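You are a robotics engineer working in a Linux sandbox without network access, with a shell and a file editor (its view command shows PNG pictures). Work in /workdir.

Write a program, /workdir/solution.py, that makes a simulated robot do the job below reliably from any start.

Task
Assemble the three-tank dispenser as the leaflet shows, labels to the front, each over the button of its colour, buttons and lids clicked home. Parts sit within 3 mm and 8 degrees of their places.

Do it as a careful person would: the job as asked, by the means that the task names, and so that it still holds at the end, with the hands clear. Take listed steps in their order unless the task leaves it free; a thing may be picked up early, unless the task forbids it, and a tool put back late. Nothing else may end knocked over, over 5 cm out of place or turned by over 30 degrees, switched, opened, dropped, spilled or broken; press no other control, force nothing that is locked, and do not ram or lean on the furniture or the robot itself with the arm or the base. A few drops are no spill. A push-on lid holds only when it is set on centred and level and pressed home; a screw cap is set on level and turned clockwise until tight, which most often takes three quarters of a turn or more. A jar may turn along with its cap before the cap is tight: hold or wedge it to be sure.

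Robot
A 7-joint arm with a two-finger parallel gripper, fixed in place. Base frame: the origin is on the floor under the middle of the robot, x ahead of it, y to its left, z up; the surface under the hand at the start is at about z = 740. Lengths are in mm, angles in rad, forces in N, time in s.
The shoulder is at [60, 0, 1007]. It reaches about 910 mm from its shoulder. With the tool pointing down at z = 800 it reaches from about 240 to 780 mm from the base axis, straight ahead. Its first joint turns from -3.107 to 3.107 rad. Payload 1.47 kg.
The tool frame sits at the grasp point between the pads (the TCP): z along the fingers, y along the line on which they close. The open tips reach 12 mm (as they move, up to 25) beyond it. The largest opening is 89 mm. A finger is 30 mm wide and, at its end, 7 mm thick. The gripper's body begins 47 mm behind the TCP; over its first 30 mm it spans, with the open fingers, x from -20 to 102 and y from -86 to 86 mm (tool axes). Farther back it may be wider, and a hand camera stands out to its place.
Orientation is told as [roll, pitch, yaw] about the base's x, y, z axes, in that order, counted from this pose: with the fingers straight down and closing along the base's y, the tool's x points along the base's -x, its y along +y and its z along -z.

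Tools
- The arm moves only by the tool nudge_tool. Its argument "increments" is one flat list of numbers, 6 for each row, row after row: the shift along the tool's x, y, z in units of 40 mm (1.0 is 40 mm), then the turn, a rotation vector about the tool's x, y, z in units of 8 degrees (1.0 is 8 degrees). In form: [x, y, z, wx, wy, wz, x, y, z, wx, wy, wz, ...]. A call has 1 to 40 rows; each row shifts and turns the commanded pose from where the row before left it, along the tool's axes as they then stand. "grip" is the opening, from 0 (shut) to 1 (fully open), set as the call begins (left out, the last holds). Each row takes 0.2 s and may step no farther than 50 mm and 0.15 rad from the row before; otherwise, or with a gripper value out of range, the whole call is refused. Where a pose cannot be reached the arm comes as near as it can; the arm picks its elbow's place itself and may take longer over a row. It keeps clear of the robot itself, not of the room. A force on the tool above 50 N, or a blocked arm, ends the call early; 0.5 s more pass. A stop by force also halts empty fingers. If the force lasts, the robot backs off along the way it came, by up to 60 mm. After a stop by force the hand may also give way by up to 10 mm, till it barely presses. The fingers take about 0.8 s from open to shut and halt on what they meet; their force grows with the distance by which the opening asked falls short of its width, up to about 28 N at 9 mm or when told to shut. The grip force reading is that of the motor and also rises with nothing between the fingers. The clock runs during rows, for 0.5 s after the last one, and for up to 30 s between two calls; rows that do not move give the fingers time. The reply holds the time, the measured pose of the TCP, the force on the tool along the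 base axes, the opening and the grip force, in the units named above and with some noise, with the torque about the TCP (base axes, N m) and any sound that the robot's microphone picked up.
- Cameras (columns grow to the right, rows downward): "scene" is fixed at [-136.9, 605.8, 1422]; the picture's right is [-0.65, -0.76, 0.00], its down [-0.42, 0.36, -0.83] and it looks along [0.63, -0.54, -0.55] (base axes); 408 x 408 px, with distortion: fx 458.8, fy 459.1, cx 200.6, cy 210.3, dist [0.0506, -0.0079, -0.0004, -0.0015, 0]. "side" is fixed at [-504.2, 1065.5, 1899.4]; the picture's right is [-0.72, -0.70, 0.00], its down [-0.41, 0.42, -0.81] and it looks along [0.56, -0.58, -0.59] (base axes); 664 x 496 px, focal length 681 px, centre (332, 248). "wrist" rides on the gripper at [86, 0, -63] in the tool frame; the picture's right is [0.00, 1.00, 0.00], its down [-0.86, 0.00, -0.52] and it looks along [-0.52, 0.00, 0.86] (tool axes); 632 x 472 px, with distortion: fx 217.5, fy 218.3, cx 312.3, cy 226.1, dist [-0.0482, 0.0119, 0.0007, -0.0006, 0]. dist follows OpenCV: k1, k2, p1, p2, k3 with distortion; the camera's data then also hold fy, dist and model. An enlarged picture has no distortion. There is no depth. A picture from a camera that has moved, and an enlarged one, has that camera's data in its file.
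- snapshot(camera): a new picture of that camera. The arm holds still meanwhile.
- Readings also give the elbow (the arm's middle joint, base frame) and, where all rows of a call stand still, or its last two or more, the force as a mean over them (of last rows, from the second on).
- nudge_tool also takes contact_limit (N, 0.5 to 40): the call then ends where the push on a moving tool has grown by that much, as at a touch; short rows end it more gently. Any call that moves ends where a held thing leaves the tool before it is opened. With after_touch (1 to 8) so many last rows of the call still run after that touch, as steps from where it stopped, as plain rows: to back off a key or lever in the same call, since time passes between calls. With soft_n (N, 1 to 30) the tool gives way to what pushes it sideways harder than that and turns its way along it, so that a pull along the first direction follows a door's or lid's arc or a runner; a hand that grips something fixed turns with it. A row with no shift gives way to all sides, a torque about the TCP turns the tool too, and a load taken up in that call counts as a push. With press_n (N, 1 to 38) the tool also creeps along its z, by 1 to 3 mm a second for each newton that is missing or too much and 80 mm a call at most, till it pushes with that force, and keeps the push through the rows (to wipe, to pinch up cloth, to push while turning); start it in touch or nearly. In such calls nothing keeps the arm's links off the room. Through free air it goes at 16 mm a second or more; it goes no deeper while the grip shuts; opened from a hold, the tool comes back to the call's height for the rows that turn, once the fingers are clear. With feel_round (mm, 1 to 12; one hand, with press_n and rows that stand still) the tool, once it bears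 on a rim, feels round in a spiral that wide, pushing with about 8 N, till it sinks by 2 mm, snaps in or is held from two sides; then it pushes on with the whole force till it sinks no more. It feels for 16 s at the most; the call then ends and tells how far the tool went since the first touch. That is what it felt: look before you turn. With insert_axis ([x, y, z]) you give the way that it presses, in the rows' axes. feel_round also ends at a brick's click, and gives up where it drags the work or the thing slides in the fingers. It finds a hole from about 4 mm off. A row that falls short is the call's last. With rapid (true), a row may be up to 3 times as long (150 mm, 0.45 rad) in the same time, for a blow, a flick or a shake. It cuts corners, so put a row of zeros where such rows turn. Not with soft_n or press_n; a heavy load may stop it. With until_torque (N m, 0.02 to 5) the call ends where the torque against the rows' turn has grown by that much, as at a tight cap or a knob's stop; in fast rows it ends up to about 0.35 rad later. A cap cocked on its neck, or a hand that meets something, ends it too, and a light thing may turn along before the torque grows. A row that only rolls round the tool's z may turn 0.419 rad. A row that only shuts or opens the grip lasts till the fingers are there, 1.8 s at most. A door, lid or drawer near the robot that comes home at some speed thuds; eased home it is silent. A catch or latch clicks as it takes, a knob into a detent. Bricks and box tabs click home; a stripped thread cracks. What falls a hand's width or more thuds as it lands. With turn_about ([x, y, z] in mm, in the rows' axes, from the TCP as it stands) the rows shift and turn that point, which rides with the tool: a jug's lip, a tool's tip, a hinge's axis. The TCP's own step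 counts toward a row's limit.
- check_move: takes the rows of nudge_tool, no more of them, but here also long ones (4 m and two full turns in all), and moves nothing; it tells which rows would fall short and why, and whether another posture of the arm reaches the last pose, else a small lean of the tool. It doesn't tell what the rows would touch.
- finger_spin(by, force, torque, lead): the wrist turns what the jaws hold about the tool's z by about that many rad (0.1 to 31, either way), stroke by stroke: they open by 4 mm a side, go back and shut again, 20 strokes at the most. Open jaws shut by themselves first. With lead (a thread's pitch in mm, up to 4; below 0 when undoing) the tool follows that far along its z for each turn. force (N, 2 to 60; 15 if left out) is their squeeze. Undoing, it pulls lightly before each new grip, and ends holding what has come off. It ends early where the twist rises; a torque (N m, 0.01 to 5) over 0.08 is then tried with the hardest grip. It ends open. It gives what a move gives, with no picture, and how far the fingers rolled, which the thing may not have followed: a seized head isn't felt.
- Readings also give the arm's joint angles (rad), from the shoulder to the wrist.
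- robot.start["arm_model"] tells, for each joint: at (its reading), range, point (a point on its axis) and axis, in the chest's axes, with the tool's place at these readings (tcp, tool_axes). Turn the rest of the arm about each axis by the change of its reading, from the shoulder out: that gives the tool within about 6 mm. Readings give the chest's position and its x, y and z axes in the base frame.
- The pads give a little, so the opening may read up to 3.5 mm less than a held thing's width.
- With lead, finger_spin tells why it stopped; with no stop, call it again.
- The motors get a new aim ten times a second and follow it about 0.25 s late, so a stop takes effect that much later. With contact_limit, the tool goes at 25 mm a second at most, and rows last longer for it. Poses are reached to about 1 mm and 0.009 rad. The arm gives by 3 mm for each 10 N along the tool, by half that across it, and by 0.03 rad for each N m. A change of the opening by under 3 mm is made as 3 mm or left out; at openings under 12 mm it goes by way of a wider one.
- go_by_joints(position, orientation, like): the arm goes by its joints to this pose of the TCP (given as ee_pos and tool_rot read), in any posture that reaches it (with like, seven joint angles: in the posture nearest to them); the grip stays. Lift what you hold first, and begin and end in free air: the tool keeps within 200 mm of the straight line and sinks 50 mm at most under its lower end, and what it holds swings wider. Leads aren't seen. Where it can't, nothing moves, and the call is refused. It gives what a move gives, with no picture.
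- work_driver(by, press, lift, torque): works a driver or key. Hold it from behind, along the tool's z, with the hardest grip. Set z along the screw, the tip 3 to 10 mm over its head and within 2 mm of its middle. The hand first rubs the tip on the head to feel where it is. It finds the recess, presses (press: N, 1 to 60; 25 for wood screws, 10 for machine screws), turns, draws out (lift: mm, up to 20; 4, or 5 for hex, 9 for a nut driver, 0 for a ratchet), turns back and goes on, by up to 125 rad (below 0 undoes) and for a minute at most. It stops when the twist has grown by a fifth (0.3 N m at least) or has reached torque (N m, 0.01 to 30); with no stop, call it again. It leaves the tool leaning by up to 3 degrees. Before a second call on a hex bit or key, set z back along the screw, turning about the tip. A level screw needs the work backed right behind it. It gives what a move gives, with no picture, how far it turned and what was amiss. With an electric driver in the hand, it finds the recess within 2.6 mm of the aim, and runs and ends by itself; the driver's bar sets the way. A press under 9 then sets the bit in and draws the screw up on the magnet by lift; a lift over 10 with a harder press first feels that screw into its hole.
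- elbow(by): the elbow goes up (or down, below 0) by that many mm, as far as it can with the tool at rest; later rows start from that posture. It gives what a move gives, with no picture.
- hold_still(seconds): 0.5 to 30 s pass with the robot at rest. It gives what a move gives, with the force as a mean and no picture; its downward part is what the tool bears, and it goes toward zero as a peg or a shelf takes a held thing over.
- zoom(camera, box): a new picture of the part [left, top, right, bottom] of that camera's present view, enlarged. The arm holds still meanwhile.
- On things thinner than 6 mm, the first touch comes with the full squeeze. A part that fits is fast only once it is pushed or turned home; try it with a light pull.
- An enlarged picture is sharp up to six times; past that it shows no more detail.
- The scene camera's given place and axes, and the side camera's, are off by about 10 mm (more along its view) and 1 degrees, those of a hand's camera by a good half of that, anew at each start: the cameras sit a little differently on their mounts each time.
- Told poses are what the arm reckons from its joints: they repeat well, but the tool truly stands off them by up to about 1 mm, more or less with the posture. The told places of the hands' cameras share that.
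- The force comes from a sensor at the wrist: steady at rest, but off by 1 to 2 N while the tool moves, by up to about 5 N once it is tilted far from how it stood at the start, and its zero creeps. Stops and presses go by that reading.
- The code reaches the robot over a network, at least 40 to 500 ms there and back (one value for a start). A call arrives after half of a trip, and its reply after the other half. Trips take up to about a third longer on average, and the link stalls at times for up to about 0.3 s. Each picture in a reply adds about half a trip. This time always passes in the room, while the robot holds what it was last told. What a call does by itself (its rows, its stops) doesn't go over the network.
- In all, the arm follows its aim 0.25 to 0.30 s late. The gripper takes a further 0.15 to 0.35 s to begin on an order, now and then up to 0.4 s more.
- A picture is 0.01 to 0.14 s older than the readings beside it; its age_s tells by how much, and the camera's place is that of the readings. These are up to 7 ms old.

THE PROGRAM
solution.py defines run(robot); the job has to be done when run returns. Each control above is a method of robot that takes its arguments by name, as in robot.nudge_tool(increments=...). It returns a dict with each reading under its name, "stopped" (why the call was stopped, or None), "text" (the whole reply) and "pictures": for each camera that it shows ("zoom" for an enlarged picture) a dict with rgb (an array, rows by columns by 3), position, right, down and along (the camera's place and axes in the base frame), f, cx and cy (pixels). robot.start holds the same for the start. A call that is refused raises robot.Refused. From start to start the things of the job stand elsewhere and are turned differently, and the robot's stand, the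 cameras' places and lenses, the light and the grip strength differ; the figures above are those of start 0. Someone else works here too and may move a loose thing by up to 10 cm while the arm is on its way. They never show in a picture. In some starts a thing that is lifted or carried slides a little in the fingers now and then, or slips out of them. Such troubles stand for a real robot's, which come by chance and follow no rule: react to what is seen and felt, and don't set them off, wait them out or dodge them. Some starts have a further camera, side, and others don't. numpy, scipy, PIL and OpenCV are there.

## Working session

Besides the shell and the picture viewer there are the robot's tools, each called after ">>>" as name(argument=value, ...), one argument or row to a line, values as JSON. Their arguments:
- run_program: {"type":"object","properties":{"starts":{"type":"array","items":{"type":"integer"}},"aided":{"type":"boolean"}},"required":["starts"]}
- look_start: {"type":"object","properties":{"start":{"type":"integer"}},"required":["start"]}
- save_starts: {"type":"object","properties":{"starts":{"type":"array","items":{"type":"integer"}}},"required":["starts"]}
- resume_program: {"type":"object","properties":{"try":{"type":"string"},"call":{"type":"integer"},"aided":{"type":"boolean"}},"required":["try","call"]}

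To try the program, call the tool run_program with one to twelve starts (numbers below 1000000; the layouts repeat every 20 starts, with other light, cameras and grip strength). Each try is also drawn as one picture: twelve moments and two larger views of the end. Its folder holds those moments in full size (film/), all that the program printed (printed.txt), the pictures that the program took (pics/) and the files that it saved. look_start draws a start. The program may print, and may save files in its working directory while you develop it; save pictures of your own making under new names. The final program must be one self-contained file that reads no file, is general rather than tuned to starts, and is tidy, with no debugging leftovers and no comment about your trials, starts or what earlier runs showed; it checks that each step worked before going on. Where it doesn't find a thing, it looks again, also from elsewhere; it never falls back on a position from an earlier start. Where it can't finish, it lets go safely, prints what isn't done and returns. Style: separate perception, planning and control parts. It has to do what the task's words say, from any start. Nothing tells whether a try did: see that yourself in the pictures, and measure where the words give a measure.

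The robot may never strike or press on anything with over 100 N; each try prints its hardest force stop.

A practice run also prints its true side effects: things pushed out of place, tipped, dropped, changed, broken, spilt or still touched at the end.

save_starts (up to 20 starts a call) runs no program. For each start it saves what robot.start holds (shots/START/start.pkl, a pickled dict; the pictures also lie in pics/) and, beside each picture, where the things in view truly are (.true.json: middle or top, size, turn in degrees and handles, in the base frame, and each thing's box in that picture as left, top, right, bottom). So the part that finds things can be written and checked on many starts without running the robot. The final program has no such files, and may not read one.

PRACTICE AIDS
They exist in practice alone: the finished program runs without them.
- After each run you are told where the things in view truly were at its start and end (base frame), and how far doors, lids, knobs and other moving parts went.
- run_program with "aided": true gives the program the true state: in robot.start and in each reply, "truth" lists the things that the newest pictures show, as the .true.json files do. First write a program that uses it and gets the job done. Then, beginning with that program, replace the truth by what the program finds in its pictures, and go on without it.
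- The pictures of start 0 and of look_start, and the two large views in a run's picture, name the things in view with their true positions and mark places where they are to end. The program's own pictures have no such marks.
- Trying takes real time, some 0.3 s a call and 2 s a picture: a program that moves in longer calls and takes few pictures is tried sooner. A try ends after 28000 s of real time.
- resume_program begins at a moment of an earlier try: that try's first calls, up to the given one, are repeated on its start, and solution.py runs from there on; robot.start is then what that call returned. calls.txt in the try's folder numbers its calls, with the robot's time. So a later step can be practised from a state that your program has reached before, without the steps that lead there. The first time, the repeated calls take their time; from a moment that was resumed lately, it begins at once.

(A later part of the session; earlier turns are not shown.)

```bash
cd /workdir && cat src/65_worker.py src/70_job.py; cat tools/devlog.py tools/dev.py tools/lg.py
```

```text
class Worker:
    """Takes the hand through the room and keeps the scene up to date."""

    def __init__(self, robot):
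        self.arm, self.kinematics = Arm(robot), Kinematics(robot.start)
        self.camera = Camera(self.arm)
        groups = [[View(picture, gap=self.arm.gap if name == "wrist" else None)]
                  for name, picture in robot.start["pictures"].items()]
        self.scene = Scene(find_table(groups, TABLE_HEIGHT))
        self.planner = Planner(self.kinematics, self.scene)
        self.held = None
        self.bay_hues = None

    def points(self):
        return hand_points(self.arm.gap, self.held and self.held.placed)

    def rise(self):
        """Lifts the hand, and what it holds, straight into free air."""
        clear = self.planner.free_air(self.arm.pose, self.points(), self.arm.angles)
        lift = clear[2, 3] - self.arm.pose[2, 3]
        if lift > 5:
            self.arm.move(shift(z=lift) @ self.arm.aim)

    def travel(self, pose):
        """Goes to a pose in free air, round whatever is in the way."""
        self.rise()
        postures, costs = self.kinematics.postures([pose], self.arm.angles)
        route = np.isfinite(costs[0]) and self.planner.route(self.arm.angles, postures[0], self.points())
        if not route:
            raise NoWay("there is no clear way")
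        for stop, angles in zip([*self.kinematics.forward(np.array(route))[0][:-1], pose], route):
            self.arm.swing(stop, angles)

    def go_above(self, pose):
        self.travel(self.planner.free_air(pose, self.points(), self.arm.angles))

    def visit(self, poses):
        """Goes to the first of these poses that can be reached."""
        for pose in poses:
            try:
                self.travel(pose)
                return True
            except NoWay:
                continue
        return False

    def overhead(self, x, ys):
        """Pictures from above a row of places on the table, the nearer end first."""
        table, views = self.scene.table, []
        backward = apply(inverse(table.axes), self.arm.pose[:3, 3])[1] > ys.mean()
        for y in ys[::-1] if backward else ys:
            if self.visit(overhead_views(table, self.kinematics.shoulder, x, y)):
                views += self.camera.halves()
        return views

    def front_row(self, attempt):
        table = self.scene.table
        inset, margin = ((140, 190), (60, 120), (220, 260))[attempt % 3]
        return self.overhead(table.low[0] + inset, np.linspace(table.low[1] + margin, table.high[1] - margin, 5))

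    def back_row(self, attempt):
        table = self.scene.table
        middle = apply(inverse(table.axes), self.scene.housing[:3, 3])[1] + (0, -60, 60)[attempt % 3]
        return self.overhead(table.high[0] - 100, middle + np.array([-130, 30, 220]))

    def find_fixtures(self):
        """Finds the table's edges, the housing and the leaflet; gives the views that show them."""
        scene, views = self.scene, []
        for attempt in range(3):
            views += self.front_row(attempt)
            scene.table = find_table([views], scene.table.height)
            survey = Survey(views, scene.table)
            housing, leaflet = survey.find_housing(), survey.find_leaflet()
            if housing is not None and leaflet is not None:
                scene.housing = find_mount(survey.nearest(housing, 3), HOUSING, housing)
                scene.leaflet = scene.housing @ inverse(housing) @ leaflet
                return views
        raise Trouble("the housing and the leaflet were not found")

    def calibrate(self, overhead):
        """Finds the camera's mount and the housing's pose, from several sides and by a touch."""
        scene, arm = self.scene, self.arm
        views = Survey(overhead, scene.table).nearest(scene.housing, 3)
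        corners = np.concatenate([piece.points for piece in HOUSING])
        for y, yaw, tilt in ((0, 100, 5), (-30, -80, 5), (-40, 0, 5), (50, 0, -12)):
            target = apply(scene.housing, (-10, y, 80))
            if self.visit(viewpoint(target, far, heading(scene.housing) + deg(yaw), deg(tilt))
                          for far in (290, 350, 420)):
                views.append(self.camera.close(apply(scene.housing, corners), 15))
        fingers = [view.with_hand() for view in overhead[:12]]
        rough = find_mount(views, HOUSING, scene.housing)
        fit = fit_shape(views, HOUSING, rough, (5, 5, 3, 0, 0, 0.03), (3, 2, 2, 1.5, 1),
                        noise=ROUGH_NOISE, finger_views=fingers)
        if fit.match < 0.5:
            raise Trouble("the views of the housing don't agree")
        scene.housing = fit.pose
        on_shelf = scene.housing @ hand_pose((0, 40, SHELF_TOP + finger_reach(0)), 0)
        arm.grip(0)
        self.go_above(on_shelf)
        if not arm.feel(shift(z=-12) @ on_shelf):
            raise Trouble("the housing is not where it was seen")
        arm.move(shift(z=-2) @ arm.aim, rest=2)
        scene.housing = shift(z=arm.pose[2, 3] - on_shelf[2, 3]) @ scene.housing
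        self.rise()
        scene.housing = fit_shape(views, HOUSING, scene.housing, (5, 5, 0, 0, 0, 0.01),
                                  (2, 1.5, 1, 1, 0.7, 0.7, 0.5), finger_views=fingers).pose
        scene.table = find_table([overhead], scene.housing[2, 3])

    def survey(self, views=()):
        """Finds the loose parts. While any is missing it looks again, from other places."""
        scene = self.scene
        wanted = {kind: (1 if kind == "tray" else len(BAY_Y)) - sum(thing.kind == kind for thing in scene.fitted)
                  for kind in SHAPES}
        for attempt in range(3):
            if not views:
                self.rise()
                self.arm.grip(FULL_GAP)
                views = self.front_row(attempt) + self.back_row(attempt)
            survey, views = Survey(views, scene.table), ()
            scene.wood, leaflet = survey.wood, survey.find_leaflet()
            scene.leaflet = scene.leaflet if leaflet is None else leaflet
            scene.loose = survey.find_parts(wanted, [(LEAFLET, scene.leaflet), *scene.built()])
            self.bay_hues = self.bay_hues or survey.read_leaflet(scene.leaflet, scene.everything()[1:])
            LOG("SURVEY", [(t.kind, t.pose[:2, 3].round().tolist(), round(t.match, 2)) for t in scene.loose])
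            if len(scene.loose) == sum(wanted.values()) and self.bay_hues:
                break

    def get_bearings(self):
        views = self.find_fixtures()
        views += self.back_row(0)
        self.calibrate(views)
        self.survey(views)


# ======================================================================================
# The job
# ======================================================================================

STEPS = [("tray", 1)] + [(kind, bay) for kind in ("button", "valve", "ring", "tank", "lid") for bay in range(3)]
RESTS_ON = {"ring": "valve", "tank": "ring", "lid": "tank"}
BAY_NAMES = ("left", "middle", "right")
HARDEST_PUSH = 41.0


class Moved(Trouble):
    """The table is not as it was last seen."""


class Assembler(Worker):
    """Fetches the parts one by one, puts them in and checks them."""

    def __init__(self, robot):
        super().__init__(robot)
        self.done = {}
        self.stale = False

    def look_at(self, kind, pose, margin=10.0):
        return self.camera.close(apply(pose, np.concatenate([piece.points for piece in SHAPES[kind]])), margin)

    def holding(self, kind):
        return -(7 if kind == "ring" else 3.5) < self.arm.gap - HANDLING[kind].width < 3

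    def pick(self, grasp, wary=True):
        arm, scene, thing, kind = self.arm, self.scene, grasp.thing, grasp.thing.kind
        LOG("PICK", kind, grasp.part[:3, 3], "cost", round(grasp.cost, 2), "gap", grasp.gap,
            np.degrees(Rotation.from_matrix((grasp.part @ grasp.hand @ FINGERS_DOWN)[:3, :3]).as_euler("xyz")).round())
        self.rise()
        arm.grip(grasp.gap)
        self.go_above(grasp.part @ grasp.hand)
        if wary and scene.changed(self.camera.whole(), grasp.part[:3, 3]):
            raise Moved("something has been moved")
        arm.approach(shift(z=45) @ grasp.part @ grasp.hand)
        others = scene.everything(but=thing)
        seen = examine([self.look_at(kind, grasp.part, 14)], kind, grasp.part, scene.wood, others, 8.0, deg(10))
        LOG("  seen", DEBUG[-1].notes, untwist(inverse(grasp.part) @ DEBUG[-1].pose) * [1, 1, 1, 57, 57, 57])
        if seen is None or (kind in ("button", "tank") and abs(wrap(seen.hue - thing.hue)) > 0.7):
            raise Moved(f"the {kind} is no longer where it was")
        thing.pose = seen.pose
        if abs(wrap(heading(seen.pose) - heading(grasp.part))) > deg(15):
            raise Trouble(f"the {kind} is turned otherwise than it seemed")
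        target = seen.pose @ grasp.hand
        arm.move(shift(z=45) @ target)
        arm.approach(target)
        arm.settle(target, 1.0)
        arm.grip(0)
        if not self.holding(kind):
            raise Moved(f"the fingers missed the {kind}")
        fit = fit_shape([self.look_at(kind, seen.pose)], SHAPES[kind], seen.pose, (2, 3, 0, 0, 0, 0.05),
                        (2, 1.5, 1, 0.7, 0.5, 0.4), others)
        LOG("  gripped", round(fit.match, 2), fit.points, untwist(grasp.hand @ inverse(arm.pose) @ fit.pose) * [1, 1, 1, 57, 57, 57])
        scene.loose.remove(thing)
        self.held = Thing(kind, inverse(arm.pose) @ fit.pose, thing.hue)
        self.rise()

    def check_hold(self, view):
        """Measures anew how the part lies between the fingers."""
        held = self.held
        if not self.holding(held.kind):
            raise Trouble(f"the {held.kind} has left the fingers")
        tool, spin = view.tool, 0.04 if held.kind == "lid" else 0.004
        fit = fit_shape([view], SHAPES[held.kind], tool @ held.pose, (1.5, 0.4, 1.5, 0.005, 0.04, spin),
                        (2, 1.5, 1, 0.7, 0.5, 0.4, 0.4), axes=tool @ shift(z=15), noise=0.0)
        LOG("  hold", round(fit.match, 2), fit.points, untwist(inverse(tool @ held.pose) @ fit.pose) * [1, 1, 1, 57, 57, 57], fit.spread * [1, 1, 1, 57, 57, 57])
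        held.pose = inverse(tool) @ fit.pose

    def local_seat(self, view, kind, bay):
        """The seat as this view shows it: the arm's reckoning is off a little with each posture."""
        scene = self.scene
        in_hand = [(SHAPES[kind], view.tool @ self.held.pose)] if self.held else []
        if kind == "lid":
            tank = self.done["tank", bay]
            fit = fit_shape([view], *tank.placed, (1.0, 1.0, 0.3, 0, 0, 0.02), (1.5, 1, 0.7, 0.5, 0.4), in_hand, noise=0.0)
            LOG("  seat", round(fit.match, 2), fit.points, untwist(inverse(tank.pose) @ fit.pose) * [1, 1, 1, 57, 57, 57])
            return fit.pose @ shift(z=HANDLING["lid"].seat[1] - HANDLING["tank"].seat[1])
        fit = fit_shape([view], HOUSING, scene.housing, (1.0, 1.0, 0.3, 0, 0, 0.002), (1.5, 1, 0.7, 0.5, 0.4),
                        in_hand + scene.built()[1:], noise=0.0)
        LOG("  seat", round(fit.match, 2), fit.points, untwist(inverse(scene.housing) @ fit.pose) * [1, 1, 1, 57, 57, 57])
        return seat_of(kind, bay, fit.pose)

    def let_go(self):
        self.arm.grip(HANDLING[self.held.kind].width + 9)
        self.held = None

    def set_aside(self, keep_free=()):
        """Sets the held part down on a free spot of the table."""
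        arm, held = self.arm, self.held
        now = Thing(held.kind, arm.pose @ held.pose, held.hue)
        spot = self.planner.free_spot(now, inverse(held.pose), arm.angles, keep_free)
        if spot is None:
            raise NoWay(f"there is no room to set the {held.kind} down")
        LOG("ASIDE", held.kind, spot[:3, 3])
        self.go_above(spot @ inverse(held.pose))
        self.check_hold(self.look_at(held.kind, arm.pose @ held.pose))
        arm.approach(shift(z=12) @ spot @ inverse(held.pose))
        arm.feel(shift(z=-18) @ arm.aim, 3.0, 2.0)
        self.let_go()
        self.scene.loose.append(Thing(held.kind, spot, held.hue))
        self.rise()

    def insert(self, kind, bay):
        arm, how = self.arm, HANDLING[kind]
        seat = seat_of(kind, bay, self.scene.housing)
        stops = way_in(kind, seat)
        way = seat[:3, 0] if kind in ("tray", "button") else -UP
        self.travel(stops[0] @ inverse(self.held.pose))
        for stop in stops[1:3 if kind != "tray" else 2]:
            arm.approach(stop @ inverse(self.held.pose))
        unloaded = arm.weigh()
        part = arm.pose @ self.held.pose
        corners = np.concatenate([piece.points for piece in SHAPES[kind]])
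        view = self.camera.close(np.r_[apply(part, corners), apply(seat, corners)], 12)
        self.check_hold(view)
        seat = self.local_seat(view, kind, bay)
        home = seat @ inverse(self.held.pose)
        if kind == "tray":
            home = shift(z=1.5) @ home
        start = shift(*-way * (how.rim + 5)) @ home
        arm.move(start)
        arm.settle(start, 0.45, way)

        def short():
            return (home - arm.pose)[:3, 3] @ way
        clicks = arm.clicks
        arm.feel(shift(*way * (short() + 4)) @ arm.aim, 5.0, 2.5)
        LOG("  felt: short", round(short(), 1), "side", (home - arm.pose)[:3, 3])
        arm.weigh()
        force = 0.0
        for _ in range(30):
            limit = HARDEST_PUSH if how.clicks or short() > 1.5 else 7.0
            if short() > how.rim - 2.5:
                limit = 12.0
            if arm.clicks > clicks and how.clicks:
                limit = min(limit, force)
            if force >= limit or short() < -4:
                break
            force = arm.push(way, min(3.0, max((limit - force) / 2.2, 1.0)), unloaded)
        LOG("  pushed: short", round(short(), 1), "force", round(force, 1), "clicks", arm.clicks - clicks, "side", (home - arm.pose)[:3, 3])
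        arm.relax(unloaded)
        hue = self.held.hue
        self.let_go()
        arm.move(shift(z=45) @ arm.aim)
        view = self.look_at(kind, seat, 15)
        fit = fit_shape([view], SHAPES[kind], seat, (2, 2, 2, 0.03, 0.03, 0.05), (2, 1.5, 1, 0.7, 0.5), self.scene.built(), noise=0.0)
        LOG("  placed", round(fit.match, 2), fit.points, untwist(inverse(seat) @ fit.pose) * [1, 1, 1, 57, 57, 57])
        thing = Thing(kind, seat_of(kind, bay, self.scene.housing), hue)
        self.done[kind, bay] = thing
        self.scene.fitted.append(thing)

    def candidates(self, kind, bay):
        things = [thing for thing in self.scene.loose if thing.kind == kind]
        if kind not in ("button", "tank"):
            return things
        return [thing for thing in things
                if np.argmin(np.abs(wrap(np.array(self.bay_hues) - thing.hue))) == bay]

    def fetch(self, kind, bay):
        """Takes up a part for this seat, after clearing away what hinders that."""
        planner, seat = self.planner, seat_of(kind, bay, self.scene.housing)
        for _ in range(8):
            things = self.candidates(kind, bay)
            if not things:
                raise Moved(f"no {kind} is in sight")
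            grasps = list(filter(None, (planner.grasp(thing, self.arm.angles, seat) for thing in things)))
            grasp = min(grasps, key=lambda grasp: grasp.cost, default=None)
            hindrances = grasp.in_way + planner.in_way_of_seat(grasp, seat) if grasp else things[:1]
            if not hindrances:
                return self.pick(grasp)
            clearing = planner.grasp(hindrances[0], self.arm.angles)
            if clearing and clearing.in_way:
                clearing = planner.grasp(clearing.in_way[0], self.arm.angles)
            if clearing is None or clearing.in_way:
                raise NoWay(f"the way to the {kind} can't be cleared")
            keep_free = [([box((-190, 0), (-115, 115), (0, 150))], self.scene.housing)]
            if grasp:
                keep_free += [(hand_shape(grasp.gap), grasp.part @ grasp.hand)]
            self.pick(clearing)
            self.set_aside(keep_free)
        raise NoWay(f"the way to the {kind} can't be cleared")

    def install(self, kind, bay):
        for _ in range(3):
            try:
                LOG("=====", kind, bay)
                if self.stale:
                    self.survey()
                    self.stale = False
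                self.fetch(kind, bay)
                self.insert(kind, bay)
                return
            except Trouble as trouble:
                LOG("TROUBLE", trouble)
                print("TROUBLE", kind, bay, trouble)
                self.arm.weigh()
                if self.held and self.holding(self.held.kind):
                    raise
                self.held = None
                self.arm.grip(max(self.arm.gap, HANDLING[kind].width + 9))
                self.camera.whole()
                self.rise()
                self.stale = True


def run(robot):
    job = Assembler(Spy(robot))
    job.get_bearings()
    _pickle.dump((job.camera.mount, job.scene.housing, job.scene.leaflet), open("cal.pkl", "wb"))
    LOG("CAL", untwist(job.camera.mount) * [1, 1, 1, 57, 57, 57], job.scene.housing[:3, 3], np.degrees(heading(job.scene.housing)))
    for kind, bay in STEPS:
        if kind not in RESTS_ON or (RESTS_ON[kind], bay) in job.done:
            job.install(kind, bay)
    job.rise()


# ---- development only ----
import pickle as _pickle, time as _time
np.set_printoptions(precision=2, suppress=True, linewidth=200)
_LOG = open("log.txt", "w")
def LOG(*a):
    print(*a, file=_LOG, flush=True)
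_PLAIN = ('stopped','text','t','ee_pos','tool_rot','force','moment','finger_gap','grip_force','joint angles','elbow',"joints allow a turn about the tool's z of",'chest position','chest axes','truth','pictures','mean force')
class Spy:
    def __init__(s, robot):
        s.r = robot; s.start = robot.start; s.Refused = robot.Refused; s.n = 0; s.truth = {}; s.note(robot.start)
    def note(s, o):
        if 'truth' in o: s.seen = o['truth']
    def near(s, o):
        if not o.get('truth') or not hasattr(s, 'tool'): return ''
        t = min([t for t in o['truth'] if 'centre' in t], key=lambda t: np.linalg.norm(np.array(t['centre']) - s.tool[:3, 3]))
        return f"T {t['name']} {t['centre']} rel {apply(inverse(s.tool), t['centre']).round(1).tolist()} yaw {t['yaw']} tilt {t['tilt']}"
    def __getattr__(s, name):
        def call(**k):
            s.n += 1
            show = {a: (np.round(np.reshape(b, (-1, 6)).sum(0) * [40, 40, 40, 8, 8, 8], 1).tolist() + [len(b) // 6] if a == 'increments' else np.round(b, 2).tolist() if not isinstance(b, str) else b) for a, b in k.items()}
            try:
                o = getattr(s.r, name)(**k)
            except s.r.Refused as e:
                LOG(f'#{s.n} REFUSED', name, show, e); s.n -= 1; raise
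            s.note(o)
            if name in ('snapshot', 'zoom'):
                LOG(f'#{s.n}', name, show.get('box', ''), s.near(o))
                p = list(o['pictures'].values())[0]
                _pickle.dump({'pictures': {'p': {**p, 'rgb': cv2.imencode('.png', p['rgb'])[1]}}, 'truth': o.get('truth'), 'gap': getattr(s, 'gap', 88.8)}, open(f'p{s.n:04d}.pkl', 'wb'))
            elif 'ee_pos' in o:
                s.gap = o['finger_gap']; s.tool = shift(*o['ee_pos']); s.tool[:3, :3] = Rotation.from_euler('xyz', o['tool_rot']).as_matrix(); s.tool = s.tool @ FINGERS_DOWN
                LOG(f'#{s.n}', name[:5], *[f'{a[:5]}={b}' for a, b in show.items()], '->', o['t'], o['ee_pos'], np.round(np.degrees(o['tool_rot']), 1).tolist(), 'F', o.get('mean force', o['force']), 'M', o['moment'], 'gap', o['finger_gap'], o['grip_force'],
                    *(['J', np.round(o['joint angles'], 2).tolist()]), (o['stopped'] or '')[:70], *[f'{a}:{o[a]}' for a in o if a not in _PLAIN and not a.startswith('stopped')])
            return o
        return call
import glob,pickle,sys,os
_src=''.join(open(f).read() for f in sorted(glob.glob('/workdir/src/[0-9]*.py')))
exec(compile(_src,'/tmp/_all.py','exec')); open('/tmp/_all.py','w').write(_src)
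from PIL import Image
np.set_printoptions(precision=2,suppress=True,linewidth=160)
def load(f,mount=None,gap=None):
    return View(list(pickle.load(open(f,'rb'))['pictures'].values())[0],mount,gap)
def bright(rgb):
    m=rgb.astype(float); return (255*(m/np.percentile(m,99.5)).clip(0,1)**0.8).astype('uint8')
def draw(view,items,blockers=(),im=None,col=(255,0,0)):
    im=bright(view.rgb) if im is None else im
    for shape,pose in items:
        p,n,o=outline(view,shape,pose,blockers,spacing=5)
        for u in view.pixels(p): cv2.circle(im,(int(round(u[0]*8)),int(round(u[1]*8))),7,col,-1,shift=3)
    return im
def montage(ims,out,cols,scale=1):
    ims=[cv2.resize(m,None,fx=scale,fy=scale,interpolation=cv2.INTER_AREA) if scale!=1 else m for m in ims]
    h=max(m.shape[0] for m in ims);w=max(m.shape[1] for m in ims)
    W=np.zeros((h*((len(ims)+cols-1)//cols),w*cols,3),'uint8')
    for i,m in enumerate(ims): W[h*(i//cols):h*(i//cols)+m.shape[0],w*(i%cols):w*(i%cols)+m.shape[1]]=m if m.ndim==3 else m[...,None]
    Image.fromarray(W).save(out)
def fit_geometry(groups,par,free,widths,calibrate=False,dof=(5,5,1e-3,1e-5,1e-5,0.2)):
    """groups: list of [views,pose,blockers]; fits shape parameters, poses and (maybe) mount, with per-view slack."""
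    par=dict(par); nv=sum(len(g[0]) for g in groups); nf=len(free); ng=len(groups)
    for width in widths:
        N=nf+6*ng+6+6*nv; H=np.zeros((N,N)); b=np.zeros(N); iv=0; tot=cnt=0
        for gi,g in enumerate(groups):
            build=g[2]; shape=build(par); ds={}
            for ki,k in enumerate(free):
                if k.split('_')[0]!=build.__name__: continue
                s2=build({**par,k:par[k]+0.01}); ds[ki]=[((b.points-a.points)/0.01,(b.radius-a.radius)/0.01) for a,b in zip(shape,s2)]
            for v in g[0]:
                P,n,o=outline(v,shape,g[1],[(h[2](par),h[1]) for h in groups if h is not g and h[2].__name__=='H' and g[2].__name__!='H'],spacing=4)
                if len(P)<8: iv+=1; continue
                wp=max(width*v.f/np.median(P[:,2]),0.8); off,st=match_edges(v,P,n,wp)
                w=st*(1-(off/(2.5*wp+.5))**2).clip(0)**2; tot+=w.sum(); cnt+=len(w)
                S=pixel_slopes(v,P,n); J=np.zeros((len(P),N)); tc=inverse(v.camera)@g[1]; Po=apply(inverse(tc),P); So=S[:,:3]@tc[:3,:3]
                for pi,piece in enumerate(shape):
                    m=o==pi
                    if not m.any(): continue
                    q=Po[m]-piece.radius*So[m]/np.linalg.norm(So[m],axis=1)[:,None]
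                    sup=So[m]@piece.points.T/np.linalg.norm(So[m],axis=1)[:,None]; idx=np.argsort(-sup,1)[:,:2]
                    A,B=piece.points[idx[:,0]],piece.points[idx[:,1]]; t=(((q-A)*(B-A)).sum(1)/(((B-A)**2).sum(1)+1e-9)).clip(0,1)[:,None]
                    for k in ds:
                        dV,dr=ds[k][pi]; J[m,k]=(So[m]*((1-t)*dV[idx[:,0]]+t*dV[idx[:,1]])).sum(1)+dr*np.linalg.norm(So[m],axis=1)
                J[:,nf+6*gi:][:,:6]=S@adjoint(tc); J[:,nf+6*ng:][:,:6]=-S; J[:,nf+6*ng+6+6*iv:][:,:6]=-S; iv+=1
                w=w/(1+wp)**2; H+=J.T*w@J; b+=J.T*w@off
        pr=1/np.r_[np.full(nf,2.),np.tile(dof,ng),MOUNT_FREEDOM if calibrate else np.full(6,1e-7),np.tile(POSE_NOISE,nv)]**2
        C=np.linalg.inv(H+np.diag(pr)); x=C@b
        for k,name in enumerate(free): par[name]+=x[k]
        for gi,g in enumerate(groups): g[1]=g[1]@twist(x[nf+6*gi:][:6])
        if calibrate: m=groups[0][0][0].mount; m[:]=m@twist(x[nf+6*ng:][:6])
    print('match',round(tot/cnt,2),' '.join(f'{k}={par[k]:.2f}({np.sqrt(C[i,i]):.2f})' for i,k in enumerate(free)))
    print(' view slack rms',x[nf+6*ng+6:].reshape(-1,6).std(0)*[1,1,1,1e3,1e3,1e3])
    for g in groups: print(' pose',g[2].__name__,g[1][:3,3],np.degrees(untwist(g[1])[3:]))
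    return par
def loadp(run,n,mount=None):
    d=pickle.load(open(f'{run}/p{n:04d}.pkl','rb')); p=dict(d['pictures']['p']); p['rgb']=cv2.imdecode(p['rgb'],1)
    v=View(p,mount,d['gap']); v.truth=d['truth']; return v
import re
def zooms(run,a=0,b=10**9):
    z=[int(re.match(r'#(\d+)',l).group(1)) for l in open(run+'/log.txt') if re.match(r'#\d+ (zoom|snapshot)',l)]
    return [n for n in z if a<=n<=b]
def true_things(views):
    T={}
    for v in views:
        for t in v.truth or []: T[(t['name'],tuple(t['centre']))]=t
    out=[]
    for t in T.values():
        k=t['name'].split()[-1]
        if k not in SHAPES or (k=='tray' and 'drip' not in t['name']): continue
        P=shift(*t['centre'][:2],t['foot_top_z'][0])@turn(z=deg(t['yaw']+90))
        if k=='tray': P=P@shift(15)
        if k=='button': P=P@shift(-6)
        th=Thing(k,P); th.name=t['name']; out.append(th)
    return out
def survey_run(r,n=16):
    m,H,L=pickle.load(open(r+'/cal.pkl','rb')); V=[loadp(r,k,m) for k in zooms(r)[:n]]
    t=find_table([V],H[2,3]); S=Survey(V,t); return V,S,H
import sys,re
f=sys.argv[1]; a=int(sys.argv[2]) if len(sys.argv)>2 else 0; b=int(sys.argv[3]) if len(sys.argv)>3 else 10**9; keep=sys.argv[4] if len(sys.argv)>4 else ''
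n=0
for l in open(f if f.endswith('txt') else f+'/log.txt'):
    m=re.match(r'#(\d+)',l)
    if m: n=int(m.group(1))
    if not a<=n<=b: continue
    if m and re.search(r'snapshot|zoom',l) and 'p' not in keep: continue
    l=l.strip().replace('incre=','').replace(', ',' ').replace('nudge ','')
    l=re.sub(r"(?<![\d.])-?0\.0(?!\d)","0",l)
    if 'J' not in keep: l=re.sub(r' J \[[^\]]*\]','',l); l=re.sub(r' like=\[[^\]]*\]','',l)
    if 'M' not in keep: l=re.sub(r' M \[[^\]]*\]','',l)
    print(l[:420])
```

View /workdir/start0/pics/000_side.png

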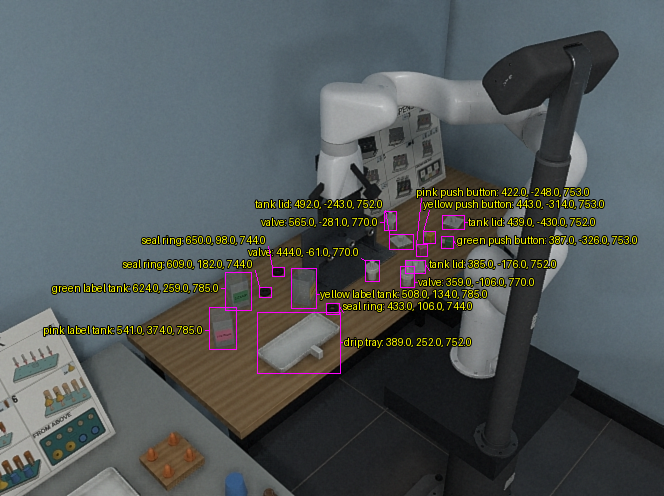

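```bash
cd /workdir && ls runs runs/015_start3 | head -60; cat tools/tt.py tools/plan.py; grep -h "left the tool" runs/01[45]*/log.txt | cut -c1-400
```

```text
runs:
002_start1
003_start0
004_start0
005_start0
006_start0
007_start0
008_start11
008_start6
008_start7
009_start10
010_start0
011_start0
012_start0
013_start1
013_start12
013_start7
013_start9
014_start0
015_start1
015_start2
015_start3
015_start4
015_start5
015_start6
016_start0

runs/015_start3:
cal.pkl
calls.txt
film
film.png
log.txt
p0004.pkl
p0005.pkl
p0007.pkl
p0008.pkl
p0010.pkl
p0011.pkl
p0013.pkl
p0014.pkl
p0016.pkl
p0017.pkl
p0019.pkl
p0020.pkl
p0022.pkl
p0023.pkl
p0025.pkl
p0026.pkl
p0028.pkl
p0030.pkl
p0032.pkl
p0034.pkl
p0042.pkl
p0045.pkl
p0048.pkl
p0049.pkl
p0051.pkl
p0052.pkl
p0054.pkl
import json,glob,collections,numpy as np
def truth(s):
    T={}
    for f in glob.glob(f'shots/{s}/pics/*.true.json'):
        for t in json.load(open(f))['things']:
            T[(t['name'],tuple(t['centre']))]=t
    return list(T.values())
if __name__=='__main__':
  sz=collections.defaultdict(set)
  for s in range(20):
    T=truth(s)
    for t in T: sz[t['name']].add((tuple(t['size']),t['tilt'],tuple(t['foot_top_z'])))
    g=collections.defaultdict(list)
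    for t in sorted(T,key=lambda t:t['name']): g[t['name'].split()[-1]].append(f"{t['centre'][0]:.0f},{t['centre'][1]:.0f}/{t['yaw']:.0f}")
    print(s,len(T),'z',T[0]['foot_top_z'][0],' | '.join(k+' '+' '.join(v) for k,v in g.items()))
  for k,v in sz.items(): print(k,v)
import sys; sys.path.insert(0,'/workdir/tools')
from dev import *
import time
for s in map(int,sys.argv[1:]):
    V,S,H=survey_run(f'runs/013_start{s}'); L=S.find_leaflet(); sc=Scene(S.table,H,L,S.wood,true_things(V))
    st=pickle.load(open(f'shots/{s}/start.pkl','rb')); P=Planner(Kinematics(st),sc); now=np.array(st['joint angles']); out=[]; t0=time.time()
    for kind,bay in STEPS:
        seat=seat_of(kind,bay,H); gs=[P.grasp(t,now,seat) for t in sc.loose if t.kind==kind]
        if not all(gs): out.append('NONE-'+kind)
        g=min(filter(None,gs),key=lambda g:g.cost); e=np.degrees(Rotation.from_matrix((g.part@g.hand@FINGERS_DOWN)[:3,:3]).as_euler('xyz'))
        h=P.in_way_of_seat(g,seat)
        out.append(f"{kind[:2]} {g.cost:.1f} y{e[2]:.0f} t{e[1]:.0f}"+''.join(' X'+t.kind for t in g.in_way)+''.join(' S'+t.kind for t in h))
        sc.loose.remove(g.thing); sc.fitted.append(Thing(kind,seat))
    print(s,round(time.time()-t0,1),' | '.join(out))
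#143 go_by posit=[447.57, 75.59, 912.7] orien=[-0.0, 0.0, -0.0] like=[1.24, -0.34, -1.0, 2.39, -0.34, 0.97, -2.68] -> 216.4 [450.3, 67.9, 915.2] [0.1, 0.3, -10.5] F [-0.3, 0.1, -0.1] M [-0.02, -0.04, 0.0] gap 0.0 22.4 J [1.16, -0.3, -0.94, 2.38, -0.3, 0.97, -2.55] the held thing left the tool; the commanded pose is now the measured o heard:thud
TROUBLE the held thing left the tool; the commanded pose is now the measured one
#235 go_by posit=[447.37, -135.76, 913.8] orien=[-0.0, 0.0, 0.0] like=[-1.1, -0.18, 0.75, 2.34, 0.15, 0.94, 2.69] -> 351.3 [448.0, -135.9, 914.3] [-0.4, 0.3, 0.0] F [0.0, 0.1, 0.1] M [-0.01, 0.01, 0.0] gap 0.0 22.1 J [-1.06, -0.17, 0.7, 2.34, 0.13, 0.94, 2.71] the held thing left the tool; the commanded pose is now the measured o heard:thud
TROUBLE the held thing left the tool; the commanded pose is now the measured one
```

```bash
cd /workdir && for r in runs/014_start0 runs/015_start*; do echo $r $(grep -c PICK $r/log.txt) picks $(grep -c "^#" $r/log.txt) calls; grep -E "hold|TROUBLE" $r/log.txt | cut -c1-100 | head -20; done | head -120
```

```text
runs/014_start0 20 picks 661 calls
  hold 0.81 208 [ 1.18 -0.17  2.11 -0.03 -5.11 -0.14] [0.17 0.11 0.25 0.28 0.61 0.26]
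  hold 0.84 87 [-0.48 -0.13  1.01 -0.12  0.03 -0.  ] [0.47 0.17 0.55 0.22 0.42 0.23]
TROUBLE the hand met something on its way
  hold 0.69 116 [-0.86 -0.83  1.68  0.37  0.85 -0.52] [0.21 0.32 0.26 0.11 0.23 0.14]
  hold 1.0 55 [ 0.44 -0.05  0.56 -0.02 -0.92  0.01] [0.4  0.3  0.36 0.28 0.73 0.22]
  hold 1.0 54 [ 0.4   0.09  0.41  0.02 -1.06 -0.  ] [0.4  0.3  0.37 0.28 0.73 0.22]
  hold 1.0 56 [ 0.23  0.1   0.73 -0.   -1.    0.01] [0.4  0.29 0.36 0.28 0.71 0.22]
  hold 0.83 70 [-0.6   0.01  1.05 -0.05  0.2  -0.  ] [0.55 0.19 0.65 0.23 0.48 0.23]
  hold 0.82 69 [-0.78 -0.08  1.17 -0.06  0.25 -0.  ] [0.56 0.19 0.62 0.23 0.48 0.23]
  hold 0.82 70 [-0.69 -0.07  1.08 -0.07  0.29 -0.  ] [0.56 0.19 0.66 0.23 0.48 0.23]
TROUBLE the fingers missed the ring
  hold 0.81 143 [ 0.29 -0.25 -0.3  -0.01 -0.5   0.  ] [0.49 0.12 0.6  0.27 0.65 0.23]
TROUBLE the fingers missed the ring
TROUBLE the fingers missed the ring
TROUBLE the fingers missed the ring
TROUBLE the fingers missed the ring
TROUBLE the fingers missed the ring
TROUBLE the fingers missed the ring
  hold 0.7 242 [-0.26  0.1   0.62  0.16  0.16 -0.14] [0.14 0.13 0.15 0.19 0.15 0.2 ]
  hold 0.83 173 [ 1.48 -0.22  2.36 -0.02 -5.22 -0.04] [0.2  0.12 0.29 0.28 0.68 0.29]
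runs/015_start1 14 picks 1708 calls
  hold 0.8 97 [ 0.04  0.32  0.37  0.17 -0.16 -0.  ] [0.55 0.16 0.59 0.22 0.43 0.23]
  hold 0.75 205 [-0.11  0.24 -0.08  0.11  0.08  0.05] [0.17 0.28 0.19 0.1  0.2  0.13]
TROUBLE stopped in row 3: the arm was blocked; the commanded pose is now the measured one
TROUBLE no tray is in sight
TROUBLE no tray is in sight
TROUBLE something has been moved
TROUBLE something has been moved
TROUBLE something has been moved
TROUBLE no button is in sight
TROUBLE no button is in sight
TROUBLE no button is in sight
TROUBLE no button is in sight
TROUBLE no button is in sight
TROUBLE no button is in sight
TROUBLE something has been moved
TROUBLE something has been moved
TROUBLE something has been moved
TROUBLE something has been moved
TROUBLE something has been moved
TROUBLE something has been moved
runs/015_start2 3 picks 118 calls
  hold 0.81 99 [-0.47  0.07  0.11  0.09 -0.02  0.  ] [0.5  0.16 0.5  0.22 0.42 0.23]
  hold 0.72 203 [ 0.43 -0.02  0.1   0.08 -0.05 -0.03] [0.16 0.29 0.16 0.1  0.17 0.14]
TROUBLE it found no way there; nothing moved
runs/015_start3 16 picks 526 calls
TROUBLE something has been moved
TROUBLE something has been moved
TROUBLE something has been moved
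TROUBLE the held thing left the tool; the commanded pose is now the measured one
  hold 0.99 55 [ 0.26 -0.03  0.65 -0.   -0.81 -0.  ] [0.49 0.25 0.38 0.28 0.71 0.22]
  hold 0.99 53 [-0.34 -0.14  0.45  0.   -1.12 -0.02] [0.46 0.32 0.39 0.28 0.74 0.22]
  hold 0.99 53 [-0.69 -0.09  0.49 -0.01 -0.66 -0.01] [0.46 0.34 0.39 0.27 0.76 0.22]
TROUBLE something has been moved
TROUBLE something has been moved
TROUBLE something has been moved
TROUBLE something has been moved
TROUBLE something has been moved
TROUBLE something has been moved
TROUBLE something has been moved
TROUBLE something has been moved
TROUBLE something has been moved
runs/015_start4 8 picks 250 calls
  hold 0.8 97 [-0.06  0.48  0.53  0.12  0.08  0.  ] [0.51 0.17 0.54 0.22 0.42 0.23]
  hold 0.84 194 [ 2.54  0.3  -2.71  0.01 -2.16  0.01] [0.44 0.1  0.55 0.27 0.56 0.23]
  hold 0.71 200 [-0.04  0.05  0.37  0.   -0.13 -0.  ] [0.17 0.29 0.19 0.11 0.19 0.14]
  hold 1.0 56 [ 0.43  0.09  0.17  0.02 -0.87 -0.01] [0.43 0.29 0.39 0.28 0.72 0.22]
  hold 1.0 55 [ 0.9   0.09 -0.28 -0.01 -0.83  0.02] [0.43 0.29 0.39 0.28 0.73 0.22]
  hold 0.99 56 [ 0.27  0.01 -0.08 -0.02 -0.7   0.02] [0.43 0.28 0.39 0.28 0.71 0.22]
  hold 0.84 79 [ 0.04 -0.03  0.95  0.02 -0.03  0.  ] [0.56 0.18 0.61 0.23 0.46 0.23]
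TROUBLE it found no way there; nothing moved
runs/015_start5 14 picks 1047 calls
  hold 0.81 90 [ 1.1  -0.08  0.71  0.02  0.02 -0.  ] [0.54 0.19 0.58 0.23 0.42 0.23]
TROUBLE the fingers missed the tray
TROUBLE something has been moved
TROUBLE something has been moved
  hold 1.0 55 [ 1.65 -0.06  0.83 -0.   -0.85 -0.01] [0.43 0.28 0.4  0.28 0.72 0.22]
  hold 0.99 57 [ 1.54 -0.28  0.47  0.02 -0.93 -0.05] [0.42 0.26 0.4  0.28 0.72 0.22]
TROUBLE the held thing left the tool; the commanded pose is now the measured one
TROUBLE no button is in sight
TROUBLE no button is in sight
  hold 0.86 71 [ 1.22 -0.2   0.66 -0.04  0.03  0.  ] [0.58 0.21 0.63 0.24 0.47 0.23]
  hold 0.88 87 [ 0.66  0.14 -0.34  0.03  0.17  0.  ] [0.49 0.17 0.58 0.22 0.48 0.23]
TROUBLE no valve is in sight
TROUBLE no valve is in sight
TROUBLE no valve is in sight
  hold 0.8 139 [ 2.77  0.16 -1.52 -0.01 -0.85 -0.  ] [0.52 0.12 0.66 0.27 0.68 0.23]
TROUBLE something has been moved
TROUBLE something has been moved
TROUBLE something has been moved
TROUBLE it found no way there; nothing moved
runs/015_start6 11 picks 364 calls
TROUBLE it found no way there; nothing moved
TROUBLE it found no way there; nothing moved
TROUBLE it found no way there; nothing moved
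  hold 1.0 55 [ 0.25  0.05 -0.1   0.   -0.75  0.  ] [0.44 0.3  0.39 0.28 0.73 0.22]
  hold 1.0 55 [ 0.24 -0.01  0.07  0.01 -0.98 -0.01] [0.45 0.3  0.39 0.28 0.72 0.22]
TROUBLE it found no way there; nothing moved
TROUBLE it found no way there; nothing moved
TROUBLE it found no way there; nothing moved
  hold 0.85 84 [-1.25 -0.29  1.8   0.05  0.05 -0.  ] [0.55 0.17 0.56 0.23 0.47 0.23]
  hold 0.87 85 [-0.36 -0.33  0.54 -0.14  0.12  0.  ] [0.53 0.16 0.55 0.23 0.46 0.23]
TROUBLE it found no way there; nothing moved
```

```bash
cd /workdir && grep -n -B3 "something has been moved" runs/015_start3/log.txt | grep -E "snapshot" | cut -c1-200 | head -20; grep -E "SURVEY" runs/015_start3/log.txt | head -2 | cut -c1-700; cat tools/x3.py; grep -E "check" runs/016_start0/log.txt | cut -c1-500 | head -5
```

```text
46-#42 snapshot  T valve [384.0, 54.0, 770.0] rel [-0.6, 0.1, 123.7] yaw -15.0 tilt 0
81-#73 snapshot  T valve [384.0, 54.0, 770.0] rel [-1.2, 1.0, 124.0] yaw -15.0 tilt 0
116-#104 snapshot  T valve [384.0, 54.0, 770.0] rel [-1.5, 0.2, 124.2] yaw -15.0 tilt 0
324-#275 snapshot  T valve [564.0, -292.0, 770.0] rel [1.9, 1.8, 124.2] yaw 11.0 tilt 0
359-#306 snapshot  T valve [564.0, -292.0, 770.0] rel [1.9, 0.9, 124.5] yaw 11.0 tilt 0
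394-#337 snapshot  T valve [564.0, -292.0, 770.0] rel [1.7, 1.4, 124.1] yaw 11.0 tilt 0
429-#368 snapshot  T valve [564.0, -292.0, 770.0] rel [0.5, 1.0, 123.9] yaw 11.0 tilt 0
464-#399 snapshot  T valve [564.0, -292.0, 770.0] rel [1.8, 1.5, 124.4] yaw 11.0 tilt 0
499-#430 snapshot  T valve [564.0, -292.0, 770.0] rel [1.6, 1.3, 124.4] yaw 11.0 tilt 0
534-#461 snapshot  T valve [564.0, -292.0, 770.0] rel [2.4, 1.8, 124.7] yaw 11.0 tilt 0
569-#492 snapshot  T valve [564.0, -292.0, 770.0] rel [2.1, 1.5, 124.4] yaw 11.0 tilt 0
604-#523 snapshot  T valve [564.0, -292.0, 770.0] rel [1.5, 1.2, 124.3] yaw 11.0 tilt 0
SURVEY [('tray', [405.0, 380.0], np.float64(0.62)), ('tank', [559.0, 286.0], np.float64(0.81)), ('tank', [544.0, 195.0], np.float64(0.77)), ('tank', [648.0, 391.0], np.float64(0.75)), ('lid', [551.0, -219.0], np.float64(0.86)), ('lid', [410.0, -411.0], np.float64(0.8)), ('lid', [448.0, -300.0], np.float64(0.79)), ('valve', [518.0, -446.0], np.float64(0.82)), ('valve', [566.0, -291.0], np.float64(0.77)), ('valve', [385.0, 55.0], np.float64(0.75)), ('button', [341.0, -233.0], np.float64(0.92)), ('button', [342.0, -341.0], np.float64(0.9)), ('button', [440.0, -208.0], np.float64(0.9)), ('ring', [678.0, 201.0], np.float64(0.89)), ('ring', [359.0, 148.0], np.float64(0.86)), ('ring', [671.0, 280.0
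SURVEY [('tray', [405.0, 380.0], np.float64(0.63)), ('tank', [559.0, 286.0], np.float64(0.78)), ('tank', [648.0, 391.0], np.float64(0.78)), ('tank', [544.0, 195.0], np.float64(0.75)), ('lid', [551.0, -219.0], np.float64(0.85)), ('lid', [410.0, -411.0], np.float64(0.84)), ('lid', [448.0, -300.0], np.float64(0.81)), ('valve', [518.0, -446.0], np.float64(0.84)), ('valve', [385.0, 54.0], np.float64(0.77)), ('valve', [566.0, -291.0], np.float64(0.77)), ('button', [343.0, -341.0], np.float64(0.94)), ('button', [341.0, -233.0], np.float64(0.94)), ('button', [440.0, -208.0], np.float64(0.89)), ('ring', [679.0, 201.0], np.float64(0.9)), ('ring', [360.0, 148.0], np.float64(0.88)), ('ring', [671.0, 280
def run(robot):
    robot=Spy(robot); arm=Arm(robot); K=Kinematics(robot.start)
    def show(tag,T):
        e=untwist(inverse(T)@arm.pose); LOG('>>',tag,T[:3,3].round(),'err',np.linalg.norm(e[:3]).round(1),np.degrees(np.linalg.norm(e[3:])).round(1),'J',arm.angles)
    def go(x,y,z,yaw,tilt=0):
        T=hand_pose((x,y,z),deg(yaw),deg(tilt))
        try: arm.move(T,20)
        except Trouble as t: LOG('>> T',t)
        show(f'yaw {yaw} tilt {tilt}',T)
    def reset(x,y,z,yaw):
        T=hand_pose((x,y,z),deg(yaw)); a,c=K.postures([T],arm.angles); arm.swing(T,a[0]); show('reset',T)
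    arm.grip(0)
    Z=1090
    reset(450,0,Z,-90)
    for yaw in (-45,-20,-10,0,10,20,30,45): go(450,0,Z,yaw)
    go(450,0,Z,0); go(450,0,Z,-90)
    reset(450,100,Z,-90)
    go(450,100,930,-90); go(450,100,930,0)
    go(450,-135,930,0); go(380,-135,930,0); go(300,-55,930,0); go(270,0,930,0); go(340,25,930,0);go(600,105,980,0); go(600,-135,980,0); go(380,-135,930,0); go(330,-320,930,0); go(330,-320,930,30); go(330,-320,930,90)
    go(380,-135,930,0); go(400,250,930,0); go(400,250,930,-90); go(400,250,930,-175)
    LOG('>> other winding')
    go(400,250,930,100); go(400,250,930,30); go(450,100,930,0); go(450,-135,930,0); go(350,-300,930,0); go(300,-55,930,0)
    T=hand_pose((300,-55,930),deg(-60))
    r=robot.r.check_move(increments=list(untwist(inverse(arm.aim)@T)/np.repeat([40,deg(8)],3))); LOG('>>',r)
```

```bash
cd /workdir && python3 tools/tt.py | cut -c1-420 | head -24
```

```text
0 16 z 740.0 tray 389,252/-90 | tank 624,259/-110 541,374/-121 508,134/-65 | button 387,-326/-69 422,-248/-103 443,-314/-86 | ring 609,182/-131 650,98/-12 433,106/165 | lid 385,-176/-136 492,-243/-107 439,-430/105 | valve 565,-281/-42 444,-61/-110 359,-106/175
1 16 z 740.0 tray 465,166/-123 | tank 661,223/-108 596,339/62 618,123/-77 | button 465,-384/-86 428,-257/-66 388,-316/-85 | ring 740,1/137 729,81/6 523,344/-175 | lid 498,-238/-98 529,-337/-104 559,-420/-118 | valve 486,-112/154 619,-279/161 678,-90/-132
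2 16 z 740.0 tray 307,252/-59 | tank 584,242/-65 519,337/105 500,160/-101 | button 252,-317/-89 311,-310/-94 242,-372/-103 | ring 577,-86/58 588,92/-34 562,28/58 | lid 345,-246/-162 431,-336/-80 337,-374/-76 | valve 315,-27/100 570,-169/-135 442,-432/145
3 16 z 740.0 tray 417,374/67 | tank 558,285/-84 648,390/152 543,195/70 | button 445,-209/-95 345,-235/-114 347,-343/-107 | ring 358,147/-113 677,201/-118 670,279/148 | lid 549,-219/-126 447,-300/-65 408,-411/-102 | valve 516,-446/100 384,54/-15 564,-292/11
4 16 z 740.0 tray 458,247/-114 | tank 670,307/66 728,392/94 612,214/-61 | button 406,-157/-109 388,-211/-85 402,-264/-60 | ring 425,36/145 688,55/148 520,423/50 | lid 480,-221/-71 483,-303/-104 601,-342/51 | valve 710,-110/-68 604,-222/-150 468,-47/-163
5 16 z 740.0 tray 441,337/74 | tank 675,193/-72 572,384/-12 589,194/-104 | button 415,-314/-118 333,-252/-96 392,-390/-81 | ring 685,2/-43 653,76/38 397,90/-59 | lid 363,-181/-81 510,-353/-17 410,-467/-48 | valve 404,5/71 540,-266/160 666,-146/92
6 15 z 740.0 tray 398,239/-93 | tank 627,348/-61 619,441/-172 622,184/-93 | button 334,-270/-121 330,-67/-95 290,-373/-95 | ring 527,283/166 647,80/-80 326,17/-147 | lid 505,-223/-131 438,-314/-91 454,-382/-93 | valve 521,-356/-84 344,-486/-148
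7 15 z 740.0 tray 74,513/-76 | tank 280,431/-23 337,581/-51 376,469/-31 | button 521,20/-33 483,63/-53 595,-45/-29 | ring 488,470/170 155,677/-31 | lid 565,118/-50 611,57/-48 688,-51/-57 | valve 719,-133/161 397,190/-152 630,-113/-118
8 15 z 740.0 tray 364,204/-10 | tank 590,226/-133 602,359/-74 557,124/-103 | button 335,-302/-70 311,-191/-87 297,-390/-111 | ring 298,-102/66 403,430/-41 351,27/-40 | lid 409,-262/-88 405,-353/-80 400,-435/-94 | valve 482,-298/-66 443,-559/-10
9 16 z 740.0 tray 530,338/85 | tank 585,163/-91 680,439/87 667,208/69 | button 474,-258/-89 471,-210/-80 442,-333/-75 | ring 507,31/121 735,126/165 775,285/179 | lid 520,-107/-79 552,-275/-97 546,-398/-46 | valve 764,-1/-168 628,-205/-150 518,-477/-65
10 16 z 740.0 tray 431,226/81 | tank 657,213/-100 620,331/70 554,121/10 | button 367,-358/-91 447,-197/-110 347,-471/-99 | ring 695,-94/-51 701,2/28 421,56/-96 | lid 476,-316/-145 455,-405/-79 429,-478/-95 | valve 412,-572/-15 364,-178/-54 525,-455/99
11 16 z 740.0 tray 318,309/-108 | tank 509,313/-159 506,449/133 466,200/-83 | button 244,-278/-85 273,-197/-89 287,-369/-69 | ring 587,78/130 289,127/-179 551,134/86 | peg 268,694/-90 | lid 387,-178/-110 413,-269/-175 335,-278/-67 | valve 426,-413/139 402,-513/111
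12 16 z 740.0 tray 463,167/-92 | tank 597,206/-93 578,330/-118 646,29/-108 | button 413,-419/-86 396,-306/-110 400,-529/-100 | ring 471,-193/100 633,110/23 461,-6/45 | lid 553,-359/-124 504,-454/-100 486,-549/-116 | valve 699,-180/148 455,-257/-26 429,-623/-117
13 16 z 740.0 tray 499,163/-100 | tank 721,154/-106 650,287/8 629,125/-91 | button 412,-394/-83 449,-219/-62 385,-462/-86 | ring 711,-94/-170 644,202/111 556,321/69 | lid 486,-305/-101 480,-411/-87 456,-511/-72 | valve 387,-193/114 468,-157/-88 504,-596/141
14 16 z 740.0 tray 439,266/-67 | tank 730,153/-85 619,366/-18 653,198/-29 | button 398,-271/-102 404,-225/-96 407,-390/-103 | ring 710,-39/-158 444,103/-12 582,183/-168 | lid 436,-137/93 482,-210/-79 494,-318/81 | valve 468,-483/45 395,-451/146 469,-15/119
15 16 z 740.0 tray 552,206/91 | tank 692,181/-80 763,245/-92 756,42/-126 | button 559,-400/-103 506,-342/-59 555,-486/-99 | ring 776,131/-36 532,386/-135 779,-173/47 | lid 461,-248/-96 641,-299/-61 622,-522/-11 | valve 631,-384/-135 707,-71/44 455,-548/64
16 16 z 740.0 tray 389,219/75 | tank 588,210/-75 552,296/130 627,91/-94 | button 384,-431/-87 387,-263/-80 309,-424/-85 | ring 641,-99/151 598,-10/151 624,292/-103 | lid 355,-190/21 388,-362/-117 344,-534/16 | valve 400,-70/39 644,-189/-55 492,-401/-118
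17 15 z 740.0 tray 599,-45/-119 | tank 643,-217/-133 773,-143/110 551,-317/-174 | button 59,-481/-122 146,-371/-125 39,-547/-126 | ring 372,-523/-140 400,-113/-143 | lid 189,-489/-173 162,-577/-131 -9,-591/147 | valve 497,-463/161 15,-694/145 105,-646/-60
18 15 z 740.0 tray 387,162/75 | tank 686,144/-73 549,271/-65 523,138/-65 | button 419,-247/-95 405,-297/-68 374,-367/-55 | ring 691,5/-24 461,349/87 696,212/18 | lid 398,-176/-126 492,-294/-73 433,-478/-54 | valve 564,-427/55 533,-562/36
19 16 z 740.0 tray 499,-22/52 | tank 675,-236/-128 736,-165/-11 500,-199/-136 | button 73,-385/-121 161,-371/-123 27,-416/-106 | ring 460,-401/140 639,-91/-26 716,-71/66 | lid 218,-408/-132 137,-468/-112 33,-545/-71 | valve 334,-178/-108 173,-539/100 411,-463/-86
drip tray {((200.0, 120.0, 24.0), 0, (740.0, 764.0))}
valve {((36.0, 36.0, 60.0), 0, (740.0, 800.0))}
seal ring {((32.0, 32.0, 8.0), 0, (740.0, 748.0))}
green label tank {((50.0, 50.0, 90.0), 0, (740.0, 830.0))}
```

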